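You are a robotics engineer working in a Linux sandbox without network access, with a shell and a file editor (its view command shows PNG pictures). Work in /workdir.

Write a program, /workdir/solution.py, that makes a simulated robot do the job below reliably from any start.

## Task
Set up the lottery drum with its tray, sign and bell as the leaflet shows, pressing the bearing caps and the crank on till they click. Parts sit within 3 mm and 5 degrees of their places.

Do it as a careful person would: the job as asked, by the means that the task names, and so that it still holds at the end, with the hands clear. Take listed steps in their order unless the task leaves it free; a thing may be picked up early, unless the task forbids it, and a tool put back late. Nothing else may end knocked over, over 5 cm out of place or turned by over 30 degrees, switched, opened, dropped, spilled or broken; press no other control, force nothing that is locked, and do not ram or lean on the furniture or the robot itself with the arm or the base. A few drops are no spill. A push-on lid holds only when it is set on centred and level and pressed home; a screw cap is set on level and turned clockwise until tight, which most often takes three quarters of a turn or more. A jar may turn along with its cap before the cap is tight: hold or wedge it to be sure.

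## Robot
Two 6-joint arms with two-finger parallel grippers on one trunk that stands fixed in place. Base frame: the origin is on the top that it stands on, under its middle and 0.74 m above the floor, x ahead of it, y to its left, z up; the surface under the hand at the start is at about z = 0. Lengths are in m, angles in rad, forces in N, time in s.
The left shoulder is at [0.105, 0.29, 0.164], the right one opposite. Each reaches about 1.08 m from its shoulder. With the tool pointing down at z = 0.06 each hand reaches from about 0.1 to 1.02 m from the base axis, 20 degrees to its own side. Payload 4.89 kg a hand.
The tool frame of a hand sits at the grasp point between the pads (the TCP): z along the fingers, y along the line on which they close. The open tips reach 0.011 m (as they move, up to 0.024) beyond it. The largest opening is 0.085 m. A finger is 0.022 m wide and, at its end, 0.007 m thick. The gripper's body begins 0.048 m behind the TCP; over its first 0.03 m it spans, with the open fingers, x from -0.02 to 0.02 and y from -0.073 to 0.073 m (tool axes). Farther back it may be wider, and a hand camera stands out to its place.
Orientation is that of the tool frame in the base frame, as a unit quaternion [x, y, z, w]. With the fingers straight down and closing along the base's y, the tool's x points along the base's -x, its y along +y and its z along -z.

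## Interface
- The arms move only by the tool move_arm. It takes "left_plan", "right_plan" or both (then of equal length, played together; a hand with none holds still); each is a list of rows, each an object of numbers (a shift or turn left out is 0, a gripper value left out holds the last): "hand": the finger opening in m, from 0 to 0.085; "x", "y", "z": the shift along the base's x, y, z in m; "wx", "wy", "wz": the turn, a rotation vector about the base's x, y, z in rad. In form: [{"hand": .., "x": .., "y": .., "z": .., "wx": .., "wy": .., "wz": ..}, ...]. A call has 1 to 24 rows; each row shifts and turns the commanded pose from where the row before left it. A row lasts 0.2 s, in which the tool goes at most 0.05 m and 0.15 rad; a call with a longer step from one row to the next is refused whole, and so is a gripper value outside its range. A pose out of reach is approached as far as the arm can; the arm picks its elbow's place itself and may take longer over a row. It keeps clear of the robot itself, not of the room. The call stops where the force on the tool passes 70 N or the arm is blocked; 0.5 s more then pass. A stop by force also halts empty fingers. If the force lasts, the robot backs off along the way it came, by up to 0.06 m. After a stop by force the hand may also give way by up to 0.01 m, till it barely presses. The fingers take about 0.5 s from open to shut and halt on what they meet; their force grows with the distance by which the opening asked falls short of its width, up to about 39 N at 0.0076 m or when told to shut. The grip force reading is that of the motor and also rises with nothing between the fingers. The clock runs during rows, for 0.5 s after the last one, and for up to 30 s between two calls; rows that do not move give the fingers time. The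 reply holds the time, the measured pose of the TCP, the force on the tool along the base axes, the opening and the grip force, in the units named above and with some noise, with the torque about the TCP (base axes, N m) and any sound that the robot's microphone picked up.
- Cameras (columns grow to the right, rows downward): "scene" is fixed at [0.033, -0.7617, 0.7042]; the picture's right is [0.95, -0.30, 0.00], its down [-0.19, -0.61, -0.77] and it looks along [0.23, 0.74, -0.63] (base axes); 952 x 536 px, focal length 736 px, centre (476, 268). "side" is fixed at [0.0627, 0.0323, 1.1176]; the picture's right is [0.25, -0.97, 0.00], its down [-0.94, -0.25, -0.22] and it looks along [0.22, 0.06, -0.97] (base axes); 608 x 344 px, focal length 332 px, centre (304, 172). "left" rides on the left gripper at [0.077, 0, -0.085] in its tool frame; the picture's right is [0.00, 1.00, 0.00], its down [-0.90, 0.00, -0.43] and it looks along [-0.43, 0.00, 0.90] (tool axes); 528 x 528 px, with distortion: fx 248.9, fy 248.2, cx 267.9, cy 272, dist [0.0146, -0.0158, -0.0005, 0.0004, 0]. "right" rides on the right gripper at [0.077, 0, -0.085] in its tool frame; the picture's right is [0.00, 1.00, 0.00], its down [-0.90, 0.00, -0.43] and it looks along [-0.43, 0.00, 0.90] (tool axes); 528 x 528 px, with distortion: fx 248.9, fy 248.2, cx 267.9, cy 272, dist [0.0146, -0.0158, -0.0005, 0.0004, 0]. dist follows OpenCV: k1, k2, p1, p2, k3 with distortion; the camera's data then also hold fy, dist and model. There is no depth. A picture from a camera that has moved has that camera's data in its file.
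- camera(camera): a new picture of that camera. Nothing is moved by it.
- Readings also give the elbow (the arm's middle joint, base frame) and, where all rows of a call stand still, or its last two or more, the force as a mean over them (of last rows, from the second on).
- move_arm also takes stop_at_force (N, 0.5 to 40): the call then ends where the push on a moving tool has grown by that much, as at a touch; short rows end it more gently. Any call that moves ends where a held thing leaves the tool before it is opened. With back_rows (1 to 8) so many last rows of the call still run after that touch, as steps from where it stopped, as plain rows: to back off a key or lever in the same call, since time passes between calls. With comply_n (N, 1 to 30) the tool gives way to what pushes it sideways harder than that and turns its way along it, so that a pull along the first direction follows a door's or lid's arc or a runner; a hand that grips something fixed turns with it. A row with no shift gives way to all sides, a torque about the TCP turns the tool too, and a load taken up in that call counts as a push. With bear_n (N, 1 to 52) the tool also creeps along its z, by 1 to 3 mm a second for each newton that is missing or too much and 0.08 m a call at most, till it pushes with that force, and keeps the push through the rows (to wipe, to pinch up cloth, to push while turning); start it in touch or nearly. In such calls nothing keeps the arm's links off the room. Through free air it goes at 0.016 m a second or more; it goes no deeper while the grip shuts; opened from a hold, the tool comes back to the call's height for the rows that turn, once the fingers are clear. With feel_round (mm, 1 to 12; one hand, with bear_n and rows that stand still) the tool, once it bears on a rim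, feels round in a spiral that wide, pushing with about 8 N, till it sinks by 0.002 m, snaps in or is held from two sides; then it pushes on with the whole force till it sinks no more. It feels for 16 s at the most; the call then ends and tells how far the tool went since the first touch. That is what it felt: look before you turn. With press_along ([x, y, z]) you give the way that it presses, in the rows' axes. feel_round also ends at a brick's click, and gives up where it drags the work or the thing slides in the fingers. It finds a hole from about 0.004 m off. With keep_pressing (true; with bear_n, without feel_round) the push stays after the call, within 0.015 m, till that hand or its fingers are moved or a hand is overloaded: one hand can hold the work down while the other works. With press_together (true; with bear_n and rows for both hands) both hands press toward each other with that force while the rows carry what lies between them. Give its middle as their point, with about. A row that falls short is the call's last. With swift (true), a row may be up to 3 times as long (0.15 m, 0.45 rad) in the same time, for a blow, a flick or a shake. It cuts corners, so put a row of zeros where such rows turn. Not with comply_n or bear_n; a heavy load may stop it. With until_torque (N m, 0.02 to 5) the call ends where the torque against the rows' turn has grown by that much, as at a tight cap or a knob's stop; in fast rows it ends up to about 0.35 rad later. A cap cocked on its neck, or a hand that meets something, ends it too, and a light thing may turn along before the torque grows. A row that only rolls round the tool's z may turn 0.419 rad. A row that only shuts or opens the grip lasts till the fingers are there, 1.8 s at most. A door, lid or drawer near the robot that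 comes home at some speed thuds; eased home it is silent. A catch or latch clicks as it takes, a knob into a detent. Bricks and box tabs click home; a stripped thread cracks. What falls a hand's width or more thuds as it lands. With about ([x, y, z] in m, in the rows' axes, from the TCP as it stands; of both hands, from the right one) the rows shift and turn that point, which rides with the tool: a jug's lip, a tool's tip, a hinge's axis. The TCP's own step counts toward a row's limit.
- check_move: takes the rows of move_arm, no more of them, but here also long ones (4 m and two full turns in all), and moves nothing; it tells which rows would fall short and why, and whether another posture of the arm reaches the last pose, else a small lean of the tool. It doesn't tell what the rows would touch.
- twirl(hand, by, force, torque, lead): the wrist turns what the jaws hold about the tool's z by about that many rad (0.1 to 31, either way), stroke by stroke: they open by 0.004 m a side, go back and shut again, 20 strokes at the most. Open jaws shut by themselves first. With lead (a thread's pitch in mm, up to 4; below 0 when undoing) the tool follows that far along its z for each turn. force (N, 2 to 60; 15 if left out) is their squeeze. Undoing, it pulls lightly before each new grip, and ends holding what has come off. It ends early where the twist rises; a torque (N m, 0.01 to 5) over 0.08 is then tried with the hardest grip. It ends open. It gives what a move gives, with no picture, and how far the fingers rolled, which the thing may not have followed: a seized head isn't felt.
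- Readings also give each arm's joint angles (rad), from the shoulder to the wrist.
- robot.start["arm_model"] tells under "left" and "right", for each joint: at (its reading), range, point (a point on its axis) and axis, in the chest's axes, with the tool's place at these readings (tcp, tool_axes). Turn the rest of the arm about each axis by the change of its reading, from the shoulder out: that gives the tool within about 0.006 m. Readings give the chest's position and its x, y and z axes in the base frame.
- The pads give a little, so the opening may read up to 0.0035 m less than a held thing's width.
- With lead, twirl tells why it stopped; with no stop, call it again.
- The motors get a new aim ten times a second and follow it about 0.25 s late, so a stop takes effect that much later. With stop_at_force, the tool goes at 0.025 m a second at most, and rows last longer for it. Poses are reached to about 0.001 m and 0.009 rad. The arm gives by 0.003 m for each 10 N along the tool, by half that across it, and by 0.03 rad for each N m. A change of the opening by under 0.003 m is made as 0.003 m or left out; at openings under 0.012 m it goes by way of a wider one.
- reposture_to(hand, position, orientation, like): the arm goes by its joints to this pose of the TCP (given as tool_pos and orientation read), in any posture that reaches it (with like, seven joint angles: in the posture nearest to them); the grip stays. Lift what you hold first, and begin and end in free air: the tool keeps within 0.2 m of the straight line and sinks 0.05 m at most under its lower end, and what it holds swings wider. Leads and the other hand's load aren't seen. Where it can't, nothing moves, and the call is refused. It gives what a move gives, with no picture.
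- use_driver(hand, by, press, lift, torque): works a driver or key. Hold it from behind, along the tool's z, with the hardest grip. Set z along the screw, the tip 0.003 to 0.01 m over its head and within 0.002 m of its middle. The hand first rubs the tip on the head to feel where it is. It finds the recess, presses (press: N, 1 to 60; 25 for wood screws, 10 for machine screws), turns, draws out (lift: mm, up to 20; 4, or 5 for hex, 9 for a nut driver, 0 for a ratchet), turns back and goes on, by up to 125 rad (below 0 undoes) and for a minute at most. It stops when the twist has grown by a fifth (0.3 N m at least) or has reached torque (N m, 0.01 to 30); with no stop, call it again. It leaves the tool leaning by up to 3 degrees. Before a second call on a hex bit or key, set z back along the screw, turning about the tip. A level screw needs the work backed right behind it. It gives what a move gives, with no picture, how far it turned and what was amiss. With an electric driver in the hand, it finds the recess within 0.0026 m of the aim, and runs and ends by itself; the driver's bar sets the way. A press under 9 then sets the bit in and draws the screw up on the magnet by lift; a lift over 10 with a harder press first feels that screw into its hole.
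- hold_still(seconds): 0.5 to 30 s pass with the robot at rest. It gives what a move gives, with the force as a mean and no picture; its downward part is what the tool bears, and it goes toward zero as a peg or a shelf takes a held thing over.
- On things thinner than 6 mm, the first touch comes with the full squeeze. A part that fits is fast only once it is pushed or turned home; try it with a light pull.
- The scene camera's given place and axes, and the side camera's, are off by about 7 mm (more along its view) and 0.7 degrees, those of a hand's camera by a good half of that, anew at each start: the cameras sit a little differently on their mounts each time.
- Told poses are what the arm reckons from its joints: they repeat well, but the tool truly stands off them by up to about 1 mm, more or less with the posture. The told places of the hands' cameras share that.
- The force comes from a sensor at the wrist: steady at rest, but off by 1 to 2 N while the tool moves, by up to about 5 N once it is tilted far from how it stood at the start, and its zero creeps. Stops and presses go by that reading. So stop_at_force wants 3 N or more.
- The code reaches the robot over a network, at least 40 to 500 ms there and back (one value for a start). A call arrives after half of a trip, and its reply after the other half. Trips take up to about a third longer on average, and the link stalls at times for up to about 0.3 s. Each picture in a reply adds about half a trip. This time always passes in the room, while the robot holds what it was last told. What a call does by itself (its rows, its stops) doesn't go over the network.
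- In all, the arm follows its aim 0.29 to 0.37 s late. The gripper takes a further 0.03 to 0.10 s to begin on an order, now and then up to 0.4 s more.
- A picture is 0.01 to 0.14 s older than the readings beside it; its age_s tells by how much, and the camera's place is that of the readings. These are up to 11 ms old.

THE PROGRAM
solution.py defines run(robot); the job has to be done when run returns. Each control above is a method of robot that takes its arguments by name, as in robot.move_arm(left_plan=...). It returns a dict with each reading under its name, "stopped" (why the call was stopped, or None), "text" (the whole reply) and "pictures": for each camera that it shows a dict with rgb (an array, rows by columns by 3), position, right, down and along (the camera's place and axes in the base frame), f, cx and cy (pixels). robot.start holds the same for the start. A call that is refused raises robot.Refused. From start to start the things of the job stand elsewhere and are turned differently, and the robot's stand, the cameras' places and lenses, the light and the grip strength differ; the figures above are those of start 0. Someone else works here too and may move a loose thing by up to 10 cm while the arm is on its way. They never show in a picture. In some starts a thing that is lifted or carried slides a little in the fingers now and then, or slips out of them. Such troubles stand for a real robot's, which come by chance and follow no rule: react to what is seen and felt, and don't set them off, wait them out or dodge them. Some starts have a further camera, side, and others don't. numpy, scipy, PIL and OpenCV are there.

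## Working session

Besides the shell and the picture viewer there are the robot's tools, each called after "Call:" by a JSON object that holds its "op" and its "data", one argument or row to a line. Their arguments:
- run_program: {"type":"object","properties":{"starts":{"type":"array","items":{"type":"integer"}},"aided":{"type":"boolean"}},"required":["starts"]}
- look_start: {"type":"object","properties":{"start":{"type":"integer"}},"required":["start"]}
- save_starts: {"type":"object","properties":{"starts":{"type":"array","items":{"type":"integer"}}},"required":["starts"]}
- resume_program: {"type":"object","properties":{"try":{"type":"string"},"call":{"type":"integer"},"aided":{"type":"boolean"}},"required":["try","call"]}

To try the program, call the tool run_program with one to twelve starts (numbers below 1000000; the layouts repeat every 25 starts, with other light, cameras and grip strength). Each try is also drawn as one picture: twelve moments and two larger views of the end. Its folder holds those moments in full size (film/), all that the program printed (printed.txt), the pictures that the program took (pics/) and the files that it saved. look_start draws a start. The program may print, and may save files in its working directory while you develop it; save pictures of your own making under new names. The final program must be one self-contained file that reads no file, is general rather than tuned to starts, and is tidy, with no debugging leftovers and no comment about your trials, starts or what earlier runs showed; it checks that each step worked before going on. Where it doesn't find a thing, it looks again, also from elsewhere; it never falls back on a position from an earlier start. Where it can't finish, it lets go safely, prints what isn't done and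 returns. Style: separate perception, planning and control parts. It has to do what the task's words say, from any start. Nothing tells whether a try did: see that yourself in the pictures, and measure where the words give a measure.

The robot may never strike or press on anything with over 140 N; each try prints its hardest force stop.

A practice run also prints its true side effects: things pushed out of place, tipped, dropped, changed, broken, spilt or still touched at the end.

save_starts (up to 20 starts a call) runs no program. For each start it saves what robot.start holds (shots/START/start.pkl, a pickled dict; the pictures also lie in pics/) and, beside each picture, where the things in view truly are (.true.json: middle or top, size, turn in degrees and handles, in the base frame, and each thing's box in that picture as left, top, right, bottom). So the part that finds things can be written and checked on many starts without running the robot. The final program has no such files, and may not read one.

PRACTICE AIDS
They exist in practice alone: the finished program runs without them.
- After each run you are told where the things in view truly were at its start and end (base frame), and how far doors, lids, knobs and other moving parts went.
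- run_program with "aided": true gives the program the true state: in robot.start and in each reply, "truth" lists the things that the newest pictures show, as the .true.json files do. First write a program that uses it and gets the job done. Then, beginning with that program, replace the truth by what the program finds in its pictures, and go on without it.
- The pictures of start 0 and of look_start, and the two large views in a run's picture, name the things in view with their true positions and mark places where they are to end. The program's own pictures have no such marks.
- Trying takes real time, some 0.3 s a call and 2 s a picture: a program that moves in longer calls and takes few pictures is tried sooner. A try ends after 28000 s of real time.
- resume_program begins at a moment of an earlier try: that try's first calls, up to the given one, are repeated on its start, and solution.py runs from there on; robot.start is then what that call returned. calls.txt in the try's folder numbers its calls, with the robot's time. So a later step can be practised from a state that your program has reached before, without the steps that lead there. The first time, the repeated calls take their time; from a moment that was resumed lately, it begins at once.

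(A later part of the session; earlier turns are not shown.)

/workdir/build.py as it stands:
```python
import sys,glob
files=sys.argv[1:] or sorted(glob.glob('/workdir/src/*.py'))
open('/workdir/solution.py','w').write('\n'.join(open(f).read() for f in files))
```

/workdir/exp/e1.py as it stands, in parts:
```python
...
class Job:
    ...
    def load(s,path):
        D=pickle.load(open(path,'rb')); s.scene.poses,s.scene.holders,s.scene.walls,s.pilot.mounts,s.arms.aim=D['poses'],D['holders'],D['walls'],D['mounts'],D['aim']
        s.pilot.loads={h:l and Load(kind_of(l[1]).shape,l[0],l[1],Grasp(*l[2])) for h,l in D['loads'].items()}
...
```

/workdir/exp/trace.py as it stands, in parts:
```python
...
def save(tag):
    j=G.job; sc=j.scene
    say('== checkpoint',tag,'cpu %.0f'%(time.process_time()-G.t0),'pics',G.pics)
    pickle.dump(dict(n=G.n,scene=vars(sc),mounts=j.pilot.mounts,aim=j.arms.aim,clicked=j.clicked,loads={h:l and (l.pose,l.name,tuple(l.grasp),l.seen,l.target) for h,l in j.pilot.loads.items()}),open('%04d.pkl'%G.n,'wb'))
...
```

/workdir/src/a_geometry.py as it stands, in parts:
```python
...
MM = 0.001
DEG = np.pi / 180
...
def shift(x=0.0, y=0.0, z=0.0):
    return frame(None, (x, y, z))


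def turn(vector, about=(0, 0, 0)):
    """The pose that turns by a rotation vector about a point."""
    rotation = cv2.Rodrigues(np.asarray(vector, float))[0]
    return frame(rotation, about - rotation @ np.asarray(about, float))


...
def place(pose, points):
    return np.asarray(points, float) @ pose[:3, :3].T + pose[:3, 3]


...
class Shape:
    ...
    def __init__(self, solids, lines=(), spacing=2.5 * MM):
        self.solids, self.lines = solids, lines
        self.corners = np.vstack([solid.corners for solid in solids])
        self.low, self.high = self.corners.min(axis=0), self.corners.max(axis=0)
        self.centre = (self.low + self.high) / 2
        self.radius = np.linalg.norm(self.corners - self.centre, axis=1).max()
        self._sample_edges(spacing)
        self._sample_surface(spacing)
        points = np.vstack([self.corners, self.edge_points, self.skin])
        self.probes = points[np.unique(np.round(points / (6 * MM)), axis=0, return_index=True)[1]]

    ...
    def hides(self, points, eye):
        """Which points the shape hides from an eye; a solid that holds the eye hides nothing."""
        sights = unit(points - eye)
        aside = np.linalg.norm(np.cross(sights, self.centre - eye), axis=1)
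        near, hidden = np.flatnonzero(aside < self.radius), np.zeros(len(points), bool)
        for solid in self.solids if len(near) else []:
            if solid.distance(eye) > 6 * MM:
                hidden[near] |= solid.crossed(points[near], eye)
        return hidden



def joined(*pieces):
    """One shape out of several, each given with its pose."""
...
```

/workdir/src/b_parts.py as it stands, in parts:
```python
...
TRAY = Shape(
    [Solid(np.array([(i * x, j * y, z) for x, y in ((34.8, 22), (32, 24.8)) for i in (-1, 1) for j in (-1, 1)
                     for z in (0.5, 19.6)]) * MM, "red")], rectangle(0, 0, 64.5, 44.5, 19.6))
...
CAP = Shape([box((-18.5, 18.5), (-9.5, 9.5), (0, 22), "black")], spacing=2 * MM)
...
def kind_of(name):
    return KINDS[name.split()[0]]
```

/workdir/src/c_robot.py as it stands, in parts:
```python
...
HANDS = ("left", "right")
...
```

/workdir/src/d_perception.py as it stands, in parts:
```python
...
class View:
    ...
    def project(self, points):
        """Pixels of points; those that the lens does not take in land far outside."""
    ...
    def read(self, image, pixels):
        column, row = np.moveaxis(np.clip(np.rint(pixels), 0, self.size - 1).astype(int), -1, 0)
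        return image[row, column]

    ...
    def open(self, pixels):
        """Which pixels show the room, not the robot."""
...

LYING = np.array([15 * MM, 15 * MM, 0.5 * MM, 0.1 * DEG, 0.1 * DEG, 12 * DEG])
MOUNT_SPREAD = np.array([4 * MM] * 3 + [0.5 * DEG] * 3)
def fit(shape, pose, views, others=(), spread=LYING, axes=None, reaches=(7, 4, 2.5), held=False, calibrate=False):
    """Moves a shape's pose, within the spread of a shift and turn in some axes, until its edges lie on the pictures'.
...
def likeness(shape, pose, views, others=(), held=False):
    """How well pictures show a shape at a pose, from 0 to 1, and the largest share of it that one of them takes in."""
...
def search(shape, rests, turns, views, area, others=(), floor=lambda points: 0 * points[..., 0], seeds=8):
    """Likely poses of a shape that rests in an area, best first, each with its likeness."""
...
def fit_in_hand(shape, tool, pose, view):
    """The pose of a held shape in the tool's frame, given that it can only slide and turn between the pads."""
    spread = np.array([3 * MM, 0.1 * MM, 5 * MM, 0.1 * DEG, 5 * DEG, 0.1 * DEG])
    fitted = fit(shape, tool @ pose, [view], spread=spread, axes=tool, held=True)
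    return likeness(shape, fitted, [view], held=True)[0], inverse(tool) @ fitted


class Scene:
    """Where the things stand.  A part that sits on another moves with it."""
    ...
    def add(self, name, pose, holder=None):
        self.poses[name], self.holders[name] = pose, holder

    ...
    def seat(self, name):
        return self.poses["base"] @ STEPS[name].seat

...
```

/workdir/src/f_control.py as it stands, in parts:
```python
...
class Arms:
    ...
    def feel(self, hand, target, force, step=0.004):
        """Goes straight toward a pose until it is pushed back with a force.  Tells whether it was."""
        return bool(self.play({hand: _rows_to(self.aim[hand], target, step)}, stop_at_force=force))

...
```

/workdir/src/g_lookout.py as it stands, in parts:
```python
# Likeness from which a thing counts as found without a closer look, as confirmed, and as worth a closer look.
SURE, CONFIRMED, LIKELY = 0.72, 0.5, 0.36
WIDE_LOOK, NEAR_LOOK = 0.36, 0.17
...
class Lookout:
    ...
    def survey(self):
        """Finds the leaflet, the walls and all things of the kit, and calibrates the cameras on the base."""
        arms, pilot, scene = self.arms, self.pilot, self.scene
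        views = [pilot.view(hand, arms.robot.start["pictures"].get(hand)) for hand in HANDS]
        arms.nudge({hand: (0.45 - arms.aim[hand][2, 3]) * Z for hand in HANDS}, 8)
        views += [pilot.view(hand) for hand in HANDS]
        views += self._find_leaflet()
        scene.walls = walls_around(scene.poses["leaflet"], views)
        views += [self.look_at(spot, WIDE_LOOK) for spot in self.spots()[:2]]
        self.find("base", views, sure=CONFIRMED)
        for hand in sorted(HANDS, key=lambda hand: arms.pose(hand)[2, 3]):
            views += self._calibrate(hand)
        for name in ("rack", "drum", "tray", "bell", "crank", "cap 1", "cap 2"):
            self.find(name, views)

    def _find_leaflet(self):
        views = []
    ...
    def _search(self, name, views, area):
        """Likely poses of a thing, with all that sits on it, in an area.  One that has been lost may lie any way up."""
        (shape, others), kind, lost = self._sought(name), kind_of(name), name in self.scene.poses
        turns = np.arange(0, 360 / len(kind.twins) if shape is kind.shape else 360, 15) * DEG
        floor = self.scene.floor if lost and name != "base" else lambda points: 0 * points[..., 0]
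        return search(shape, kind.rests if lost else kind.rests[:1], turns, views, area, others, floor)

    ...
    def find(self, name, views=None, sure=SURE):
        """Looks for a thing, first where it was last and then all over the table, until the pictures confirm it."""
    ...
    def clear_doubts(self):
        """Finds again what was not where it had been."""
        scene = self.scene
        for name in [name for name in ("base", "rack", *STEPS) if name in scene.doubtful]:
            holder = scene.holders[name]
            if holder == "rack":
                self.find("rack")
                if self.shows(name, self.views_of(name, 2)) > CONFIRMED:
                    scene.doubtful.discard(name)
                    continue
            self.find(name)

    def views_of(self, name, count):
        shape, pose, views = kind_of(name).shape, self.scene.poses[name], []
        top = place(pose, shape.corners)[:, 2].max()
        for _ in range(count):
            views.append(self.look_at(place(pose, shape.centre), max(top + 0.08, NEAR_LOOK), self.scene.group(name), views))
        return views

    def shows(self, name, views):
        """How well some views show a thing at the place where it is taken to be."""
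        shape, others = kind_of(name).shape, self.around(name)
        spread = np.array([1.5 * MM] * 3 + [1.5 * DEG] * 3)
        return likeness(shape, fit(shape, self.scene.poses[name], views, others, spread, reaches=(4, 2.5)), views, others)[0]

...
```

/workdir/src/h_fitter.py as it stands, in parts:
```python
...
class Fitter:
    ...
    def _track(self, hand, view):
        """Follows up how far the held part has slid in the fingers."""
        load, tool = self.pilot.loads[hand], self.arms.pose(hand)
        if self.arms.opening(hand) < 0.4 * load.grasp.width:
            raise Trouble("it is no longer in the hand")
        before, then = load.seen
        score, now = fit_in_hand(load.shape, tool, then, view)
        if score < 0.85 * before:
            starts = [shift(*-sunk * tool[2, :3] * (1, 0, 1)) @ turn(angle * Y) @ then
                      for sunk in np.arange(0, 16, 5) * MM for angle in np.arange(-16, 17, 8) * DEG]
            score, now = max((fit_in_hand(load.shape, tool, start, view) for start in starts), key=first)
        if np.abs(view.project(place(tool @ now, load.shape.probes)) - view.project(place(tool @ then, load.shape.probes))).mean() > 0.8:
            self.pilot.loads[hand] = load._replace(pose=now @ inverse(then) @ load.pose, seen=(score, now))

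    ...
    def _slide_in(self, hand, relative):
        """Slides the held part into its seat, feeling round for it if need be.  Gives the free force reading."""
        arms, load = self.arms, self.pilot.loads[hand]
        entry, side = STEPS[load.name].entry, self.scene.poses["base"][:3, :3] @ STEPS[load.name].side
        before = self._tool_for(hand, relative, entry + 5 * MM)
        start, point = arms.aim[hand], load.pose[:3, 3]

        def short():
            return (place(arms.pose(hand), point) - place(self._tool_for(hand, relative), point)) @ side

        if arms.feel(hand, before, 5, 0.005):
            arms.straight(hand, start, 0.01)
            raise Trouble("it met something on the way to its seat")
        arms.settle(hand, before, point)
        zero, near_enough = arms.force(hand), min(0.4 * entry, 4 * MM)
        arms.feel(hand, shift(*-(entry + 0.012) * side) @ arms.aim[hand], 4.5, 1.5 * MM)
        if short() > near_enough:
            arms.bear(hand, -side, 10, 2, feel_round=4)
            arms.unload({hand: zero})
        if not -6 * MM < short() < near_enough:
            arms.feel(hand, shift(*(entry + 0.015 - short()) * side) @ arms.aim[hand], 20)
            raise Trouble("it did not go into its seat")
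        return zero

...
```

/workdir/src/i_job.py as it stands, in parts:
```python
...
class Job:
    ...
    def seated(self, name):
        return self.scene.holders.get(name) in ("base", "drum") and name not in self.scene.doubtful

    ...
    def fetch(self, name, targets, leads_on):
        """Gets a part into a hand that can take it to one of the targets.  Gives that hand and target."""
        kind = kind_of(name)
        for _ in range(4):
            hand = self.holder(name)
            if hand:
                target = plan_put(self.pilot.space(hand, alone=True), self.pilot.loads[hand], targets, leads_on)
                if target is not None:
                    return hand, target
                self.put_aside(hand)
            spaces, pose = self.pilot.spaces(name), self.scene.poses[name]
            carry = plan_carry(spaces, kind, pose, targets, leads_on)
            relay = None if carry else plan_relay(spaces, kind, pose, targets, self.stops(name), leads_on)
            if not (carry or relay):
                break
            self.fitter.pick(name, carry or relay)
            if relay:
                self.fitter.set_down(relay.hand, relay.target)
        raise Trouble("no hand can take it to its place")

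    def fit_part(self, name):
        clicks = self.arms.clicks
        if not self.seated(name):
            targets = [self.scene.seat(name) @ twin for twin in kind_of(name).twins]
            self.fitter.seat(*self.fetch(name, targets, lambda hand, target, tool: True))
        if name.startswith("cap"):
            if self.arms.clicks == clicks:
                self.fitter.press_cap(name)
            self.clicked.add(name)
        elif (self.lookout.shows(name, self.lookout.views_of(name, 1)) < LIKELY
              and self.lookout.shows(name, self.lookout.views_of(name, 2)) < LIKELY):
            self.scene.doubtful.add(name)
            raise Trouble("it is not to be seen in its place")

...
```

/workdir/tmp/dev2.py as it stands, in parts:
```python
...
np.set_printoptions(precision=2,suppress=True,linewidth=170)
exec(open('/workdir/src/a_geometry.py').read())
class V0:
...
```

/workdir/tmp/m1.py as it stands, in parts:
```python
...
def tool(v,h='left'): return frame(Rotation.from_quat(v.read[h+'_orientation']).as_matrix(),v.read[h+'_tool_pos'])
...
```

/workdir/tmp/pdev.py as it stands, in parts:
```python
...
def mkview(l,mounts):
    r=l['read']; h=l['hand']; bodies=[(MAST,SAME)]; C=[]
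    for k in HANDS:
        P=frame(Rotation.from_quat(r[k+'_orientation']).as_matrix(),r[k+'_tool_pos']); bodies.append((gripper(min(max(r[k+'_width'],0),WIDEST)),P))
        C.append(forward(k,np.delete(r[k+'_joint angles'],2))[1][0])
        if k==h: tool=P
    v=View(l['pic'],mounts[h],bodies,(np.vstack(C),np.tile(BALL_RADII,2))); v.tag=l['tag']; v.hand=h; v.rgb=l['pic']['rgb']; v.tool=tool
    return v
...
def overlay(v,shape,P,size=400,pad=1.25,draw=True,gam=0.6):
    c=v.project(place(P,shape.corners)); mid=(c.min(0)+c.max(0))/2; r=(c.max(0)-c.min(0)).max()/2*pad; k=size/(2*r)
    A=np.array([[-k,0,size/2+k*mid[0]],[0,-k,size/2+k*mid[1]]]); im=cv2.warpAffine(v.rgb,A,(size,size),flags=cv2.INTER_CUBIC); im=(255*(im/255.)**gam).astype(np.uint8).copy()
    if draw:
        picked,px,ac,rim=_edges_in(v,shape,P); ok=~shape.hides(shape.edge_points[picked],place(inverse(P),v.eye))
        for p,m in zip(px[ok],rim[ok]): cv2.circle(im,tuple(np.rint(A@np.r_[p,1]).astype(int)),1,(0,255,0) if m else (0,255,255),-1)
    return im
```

```bash
cd /workdir && cat > tmp/rdev.py <<'EOF'
exec(open('/workdir/tmp/pdev.py').read())
for f in 'e_planning f_control g_lookout h_fitter i_job'.split(): exec(compile(open(f'/workdir/src/{f}.py').read(),f,'exec'))
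import os
def rundir(r,s=None): return glob.glob('/workdir/runs/%03d_start%s'%(r,'*' if s is None else s))[0]
class Run:
    def __init__(s,r,st=None):
        s.d=rundir(r,st); s.L=pickle.load(open(s.d+'/views.pkl','rb')); s.files={}
        for h in HANDS:
            fs=sorted(glob.glob(s.d+'/pics/*_%s.json'%h),key=lambda f:int(os.path.basename(f).split('_')[0])); ks=[k for k in s.L if k[1]==h]
            if len(fs)!=len(ks): fs=fs[-len(ks):]
            s.files.update(zip(ks,fs))
    def key(s,n): return next(k for k in s.L if k[0]==n)
    def view(s,n,mount=None):
        k=s.key(n) if not isinstance(n,tuple) else n; l=s.L[k]; f=s.files[k]; j=json.load(open(f)); j['rgb']=cv2.imread(f[:-5]+'.png')[...,::-1].copy()
        v=mkview(dict(read=l['read'],hand=k[1],pic=j,tag=k),{k[1]:l['mount'] if mount is None else mount}); v.l=l
        v.scene=Scene(); v.scene.poses=dict(l['poses']); v.scene.holders=dict(l['holders'])
        return v
def six(D): return np.r_[D[:3,3]*1000,Rotation.from_matrix(D[:3,:3]).as_rotvec()/DEG].round(1)
EOF
cat runs/017_start0/pics/007_right.json; cat tmp/truth.py; cat > tmp/t30.py <<'EOF'
exec(open('/workdir/tmp/rdev.py').read())
R=Run(17); print([(k,os.path.basename(f)) for k,f in sorted(R.files.items())])
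EOF
python tmp/t30.py; sed -n 150,260p runs/017_start0/printed.txt | cut -c1-200
```

```text
{"position": [0.26, -0.1404, 0.4731], "right": [0.0006, 1.0, -0.0003], "down": [0.7007, -0.0002, 0.7134], "along": [0.7134, -0.0007, -0.7007], "f": 248.9, "cx": 267.9, "cy": 272.0, "fy": 248.2, "dist": [0.0146, -0.0158, -0.0005, 0.0004, 0], "model": "radial", "age_s": 0.03}def true_pose(t):
    """pose of my model from a truth entry of a part at rest at the start"""
    c=np.array(t['centre']); a=t['yaw']*DEG; n=t['name']; G=shift(c[0],c[1],0)
    if n=='lottery drum base': return BASE,G@turn(Z*a)
    if n=='drum post': return POST,G@turn(Z*a)@shift(0,0,.024)
    if n=='prize sign': return SIGN,G@turn(Z*a)@shift(0,0,.024)
    if n=='post rack': return RACK,G@turn(Z*(a+np.pi/2))
    if n=='ball tray': return TRAY,G@turn(Z*a)
    if n=='bearing cap': return CAP,G@turn(Z*a)
    if n=='hand bell': return BELL,G
    if n=='lottery drum': return DRUM,G@turn(Z*(a+np.pi))@shift(-.009,0,.0693)
    if n=='drum crank': return CRANK,G@turn(Z*(a+np.pi/2))@shift(-.028,.0228,.011)@turn(-X*np.pi/2)
    if n=='lottery drum leaflet': return LEAFLET,G@turn(Z*(a+np.pi/2))
    return None,None
def truths(s):
    T={}
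    for f in glob.glob(f'/workdir/shots/{s}/pics/*.true.json'):
        for t in json.load(open(f))['things']: T[(t['name'],tuple(t['centre']))]=t
    return [(t['name'],)+true_pose(t) for t in T.values() if true_pose(t)[0] is not None]
[((0, 'left'), '000_left.json'), ((0, 'right'), '000_right.json'), ((2, 'left'), '002_left.json'), ((3, 'right'), '003_right.json'), ((6, 'right'), '007_right.json'), ((9, 'right'), '010_right.json'), ((12, 'right'), '014_right.json'), ((17, 'right'), '020_right.json'), ((20, 'right'), '024_right.json'), ((23, 'right'), '028_right.json'), ((31, 'left'), '038_left.json'), ((34, 'left'), '042_left.json'), ((37, 'left'), '046_left.json'), ((40, 'left'), '050_left.json'), ((43, 'left'), '054_left.json'), ((47, 'left'), '060_left.json'), ((53, 'left'), '067_left.json'), ((57, 'left'), '072_left.json'), ((61, 'left'), '078_left.json'), ((65, 'left'), '083_left.json'), ((67, 'left'), '085_left.json'), ((73, 'left'), '092_left.json'), ((75, 'left'), '095_left.json'), ((79, 'left'), '099_left.json'), ((82, 'left'), '103_left.json'), ((93, 'left'), '116_left.json'), ((96, 'left'), '119_left.json'), ((98, 'left'), '121_left.json'), ((104, 'left'), '128_left.json'), ((106, 'left'), '130_left.json'), ((110, 'left'), '135_left.json'), ((113, 'left'), '139_left.json'), ((128, 'left'), '155_left.json'), ((134, 'right'), '162_right.json'), ((137, 'right'), '166_right.json'), ((143, 'right'), '172_right.json'), ((145, 'right'), '174_right.json'), ((149, 'right'), '179_right.json'), ((152, 'right'), '182_right.json'), ((165, 'right'), '197_right.json'), ((168, 'right'), '200_right.json'), ((170, 'right'), '203_right.json'), ((176, 'right'), '209_right.json'), ((178, 'right'), '211_right.json'), ((182, 'right'), '215_right.json'), ((184, 'right'), '218_right.json'),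 ((194, 'right'), '228_right.json'), ((199, 'left'), '234_left.json'), ((202, 'left'), '237_left.json'), ((208, 'left'), '244_left.json'), ((210, 'left'), '246_left.json'), ((215, 'left'), '251_left.json'), ((217, 'left'), '253_left.json'), ((230, 'left'), '268_left.json'), ((232, 'left'), '270_left.json'), ((248, 'left'), '287_left.json'), ((252, 'left'), '292_left.json'), ((258, 'right'), '298_right.json'), ((267, 'right'), '308_right.json'), ((273, 'right'), '314_right.json'), ((279, 'right'), '321_right.json'), ((286, 'right'), '328_right.json'), ((290, 'right'), '333_right.json'), ((296, 'right'), '339_right.json')]
 290  643s     search cap 1 2 0.44[0.53 0.06 0.02] 96deg 0.44[ 0.53  0.06 -0.  ] -84deg 0.42[0.52 0.09 0.01] 96deg 0.33[0.51 0.1  0.02] 2deg
 290  643s    closer 0.44 [0.53 0.06 0.02] 96deg
 296  656s    looked at [0.34 0.05 0.02] from [0.35 0.04 0.37]
 296  656s    search cap 1 9 0.82[ 0.18  0.06 -0.  ] 86deg 0.82[0.18 0.06 0.02] 87deg 0.72[0.17 0.06 0.01] 87deg 0.35[0.52 0.06 0.01] 107deg
 296  656s   plan_carry None 1.7s
 296  656s   plan_carry None 1.8s
 296  656s   plan_carry None 1.9s
 296  656s   plan_carry None 2.0s
 296  656s   plan_carry None 1.9s
 296  656s   plan_relay None 7.6s
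cap 1: no hand can take it to its place.
 296  656s   plan_carry None 1.5s
 296  656s   plan_carry None 2.0s
 296  656s   plan_carry None 2.0s
 296  656s   plan_carry None 2.0s
 296  656s   plan_carry None 1.9s
 296  656s   plan_relay None 7.8s
cap 1: no hand can take it to its place.
 296  656s   plan_carry None 1.6s
 296  656s   plan_carry None 2.0s
 296  656s   plan_carry None 1.9s
 296  656s   plan_carry None 2.0s
 296  656s   plan_carry None 2.0s
 296  656s   plan_relay None 7.9s
cap 1: no hand can take it to its place.
 296  656s   plan_carry None 1.6s
 296  656s   plan_carry None 2.1s
 296  656s   plan_carry None 2.1s
 296  656s   plan_carry None 2.0s
 296  656s   plan_carry None 1.9s
 296  656s   plan_relay None 8.2s
cap 1: no hand can take it to its place.
 296  656s   plan_carry None 1.6s
 296  656s   plan_carry None 2.0s
 296  656s   plan_carry None 2.1s
 296  656s   plan_carry None 2.0s
 296  656s   plan_carry None 1.8s
 296  656s   plan_relay None 7.9s
cap 1: no hand can take it to its place.
 296  656s   plan_carry None 1.4s
 296  656s   plan_carry None 2.0s
 296  656s   plan_carry None 2.0s
 296  656s   plan_carry None 2.0s
 296  656s   plan_carry None 1.9s
 296  656s   plan_relay None 7.9s
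cap 1: no hand can take it to its place.
Stopped: gave up on the cap 1.
Not done: cap 1, cap 2, crank, sign, bell.
 299  694s END cpu 132 pics 62
```

```bash
cd /workdir && cat > tmp/t30.py <<'EOF'
exec(open('/workdir/tmp/rdev.py').read())
R=Run(17); ims=[]
for n in (208,210,215,217,232,145,149,152):
    v=R.view(n); l=v.l['loads'][v.hand]
    P=v.tool@l[1] if l else v.scene.poses['cap 1' if n>200 else 'tray']
    ims.append(overlay(v,CAP if n>200 else TRAY,P,400,2.2,draw=n not in (208,215,149)))
for n in (248,252,258,279):
    v=R.view(n); ims.append(overlay(v,CAP,shift(z=.005)@v.scene.seat('cap 1'),400,3,draw=n!=252))
save('tmp/o.png',ims,4)
EOF
python tmp/t30.py
```

```text
(no output)
```

View /workdir/tmp/o.png

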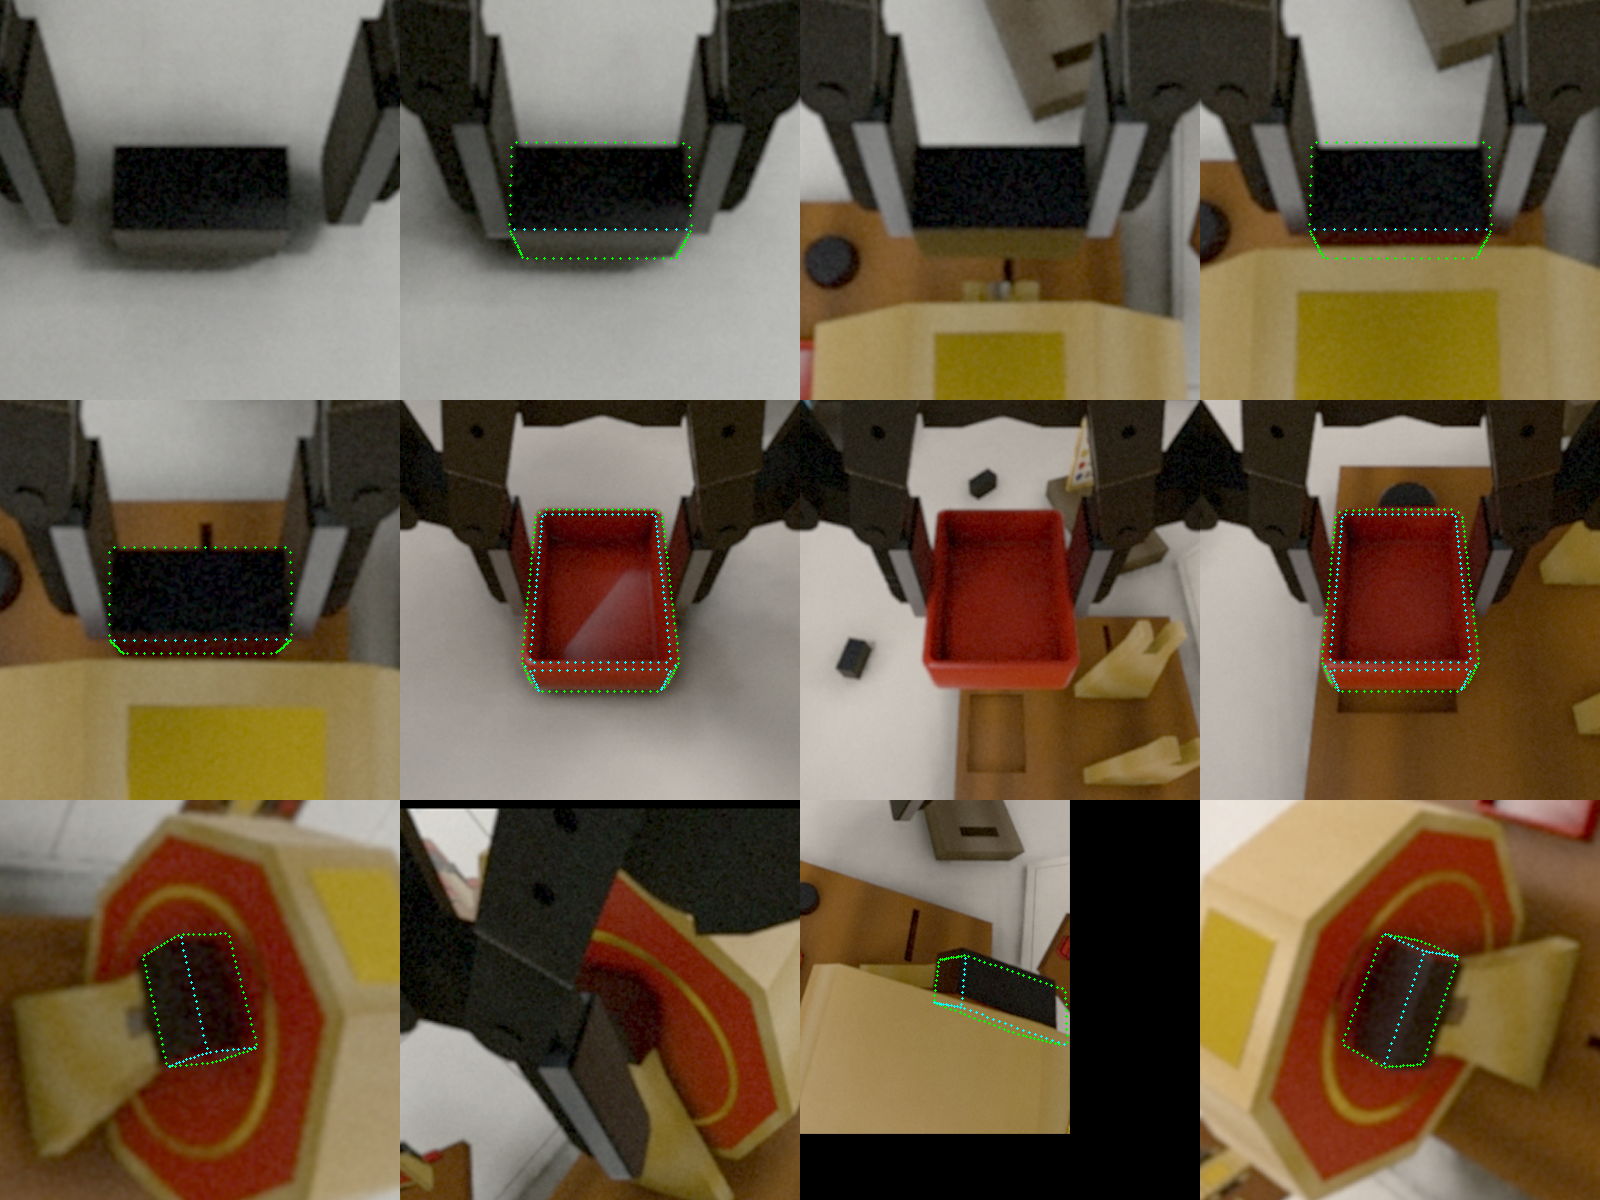

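```bash
cd /workdir && cp -r src src_bak2 && python - <<'EOF'
import re
def sub(f,a,b,n=1):
    s=open(f).read(); assert s.count(a)>=1,(f,a); open(f,'w').write(s.replace(a,b) if n==0 else s.replace(a,b,n))
A,D,G,H,I='src/a_geometry.py','src/d_perception.py','src/g_lookout.py','src/h_fitter.py','src/i_job.py'
sub(A,"points = np.vstack([self.corners, self.edge_points, self.skin])","points = np.vstack([self.corners, self.edge_points, self.skin] + [solid.corners.mean(axis=0) for solid in solids])")
sub(A,"        return hidden\n\n\n\ndef joined","        return hidden\n\n\ndef joined")
sub(D,"LYING = np.array([15 * MM, 15 * MM, 0.5 * MM, 0.1 * DEG, 0.1 * DEG, 12 * DEG])","""# How far a pose may be off in a fit: its shift, then its turn.
FIXED = 1e-6
LYING = np.array([15 * MM, 15 * MM, FIXED, FIXED, FIXED, 12 * DEG])
SEATED = np.array([1.5 * MM] * 3 + [1.5 * DEG] * 3)
IN_PADS = np.array([2 * MM, FIXED, 5 * MM, FIXED, 3 * DEG, FIXED])""")
sub(D,"""    spread = np.array([3 * MM, 0.1 * MM, 5 * MM, 0.1 * DEG, 5 * DEG, 0.1 * DEG])
    fitted = fit(shape, tool @ pose, [view], spread=spread, axes=tool, held=True)""","""    fitted = fit(shape, tool @ pose, [view], spread=IN_PADS, axes=tool, held=True)""")
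sub(G,"""        spread = np.array([1.5 * MM] * 3 + [1.5 * DEG] * 3)
        return likeness(shape, fit(shape, self.scene.poses[name], views, others, spread, reaches""","""        return likeness(shape, fit(shape, self.scene.poses[name], views, others, SEATED, reaches""")
sub(G,"SURE, CONFIRMED, LIKELY = 0.72, 0.5, 0.36","SURE, CONFIRMED, LIKELY = 0.62, 0.5, 0.36")
sub(G,'self.find("base", views, sure=CONFIRMED)','self.find("base", views, CONFIRMED)')
sub(G,"""            self.find(name, views)

    def _find_leaflet""","""            self.find(name, views, SURE + 0.1 * name.startswith("cap"))

    def _find_leaflet""")
sub(G,"""        return search(shape, kind.rests if lost else kind.rests[:1], turns, views, area, others, floor)""",
"""        found = search(shape, kind.rests if lost else kind.rests[:1], turns, views, area, others, floor)
        return sorted(found, key=lambda entry: entry[0] + 0.06 * (entry[1][2, :3] @ kind.rests[0][2, :3] > 0.9), reverse=True)""")
sub(G,"""            holder = scene.holders[name]
            if holder == "rack":
                self.find("rack")
                if self.shows(name, self.views_of(name, 2)) > CONFIRMED:
                    scene.doubtful.discard(name)
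                    continue
            self.find(name)""","""            if scene.holders[name]:
                self.find("rack" if scene.holders[name] == "rack" else "base")
                if self.shows(name, self.views_of(name, 2)) > LIKELY:
                    scene.doubtful.discard(name)
                    continue
            self.find(name, sure=1.0)""")
sub(H,"""        if np.abs(view.project(place(tool @ now, load.shape.probes)) - view.project(place(tool @ then, load.shape.probes))).mean() > 0.8:
""","""        if score > likeness(load.shape, tool @ then, [view], held=True)[0] + 0.12:
""")
sub(H,"""        arms.feel(hand, shift(*-(entry + 0.012) * side) @ arms.aim[hand], 4.5, 1.5 * MM)
        if short() > near_enough:""","""        beyond = shift(*-(entry + 0.012) * side) @ arms.aim[hand]
        arms.feel(hand, beyond, 4.5, 1.5 * MM)
        if short() > near_enough:
            arms.feel(hand, beyond, 8, MM)
        if short() > near_enough:""")
sub(I,"""        elif (self.lookout.shows(name, self.lookout.views_of(name, 1)) < LIKELY
              and self.lookout.shows(name, self.lookout.views_of(name, 2)) < LIKELY):""","""        elif (self.lookout.shows(name, [self.pilot.view(hand)]) < CONFIRMED
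              and self.lookout.shows(name, self.lookout.views_of(name, 2)) < LIKELY):""")
sub(I,"""        clicks = self.arms.clicks
        if not self.seated(name):
            targets = [self.scene.seat(name) @ twin for twin in kind_of(name).twins]
            self.fitter.seat(*self.fetch(name, targets, lambda hand, target, tool: True))
""","""        clicks, hand = self.arms.clicks, HANDS[0]
        if not self.seated(name):
            targets = [self.scene.seat(name) @ twin for twin in kind_of(name).twins]
            hand, target = self.fetch(name, targets, lambda hand, target, tool: True)
            self.fitter.seat(hand, target)
""")
sub(I,"""            if not (carry or relay):
                break""","""            if not (carry or relay):
                self.scene.doubtful.add(name)
                break""")
EOF
cat tmp/mock.py | head -80
```

```text
import pickle,glob,json,time,sys
class Mock:
    class Refused(Exception): pass
    def __init__(s,n):
        s.start=pickle.load(open(f'/workdir/shots/{n}/start.pkl','rb'))
        T={}
        for f in glob.glob(f'/workdir/shots/{n}/pics/*.true.json'):
            for t in json.load(open(f))['things']: T[(t['name'],tuple(t['centre']))]=t
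        s.start['truth']=list(T.values()); s.r=dict(s.start); s.calls=0
        s.P={h:frame(Rotation.from_quat(s.r[h+'_orientation']).as_matrix(),s.r[h+'_tool_pos']) for h in HANDS}
    def move_arm(s,left_plan=None,right_plan=None,**kw):
        s.r=dict(s.r); s.calls+=1
        for h,rows in(('left',left_plan),('right',right_plan)):
            if not rows: continue
            assert 1<=len(rows)<=24
            for r in rows:
                d=np.array([r.get(k,0) for k in('x','y','z')]); w=np.array([r.get(k,0) for k in('wx','wy','wz')])
                assert np.linalg.norm(d)<=0.05 and np.linalg.norm(w)<=0.15
                s.P[h]=shift(*d)@turn(w,s.P[h][:3,3])@s.P[h]
                if 'hand' in r: s.r[h+'_width']=r['hand']
            q=joints_for(h,s.P[h])
            if q is None: print('MOCK: out of reach',h)
            else: s.r[h+'_joint angles']=list(np.insert(q,2,0))
            s.r[h+'_tool_pos']=list(s.P[h][:3,3]); s.r[h+'_orientation']=list(Rotation.from_matrix(s.P[h][:3,:3]).as_quat())
        s.r['clock']+=0.9+0.2*len(left_plan or right_plan)
        return s.r
    def camera(s,camera): return dict(pictures={camera:s.start['pictures'][camera]},truth=s.start['truth'])
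```

```bash
cd /workdir && python build.py src/*.py exp/trace.py && python -c "
import ast;ast.parse(open('solution.py').read())" && python -m pyflakes solution.py 2>/dev/null | head
```

```text
(no output)
```

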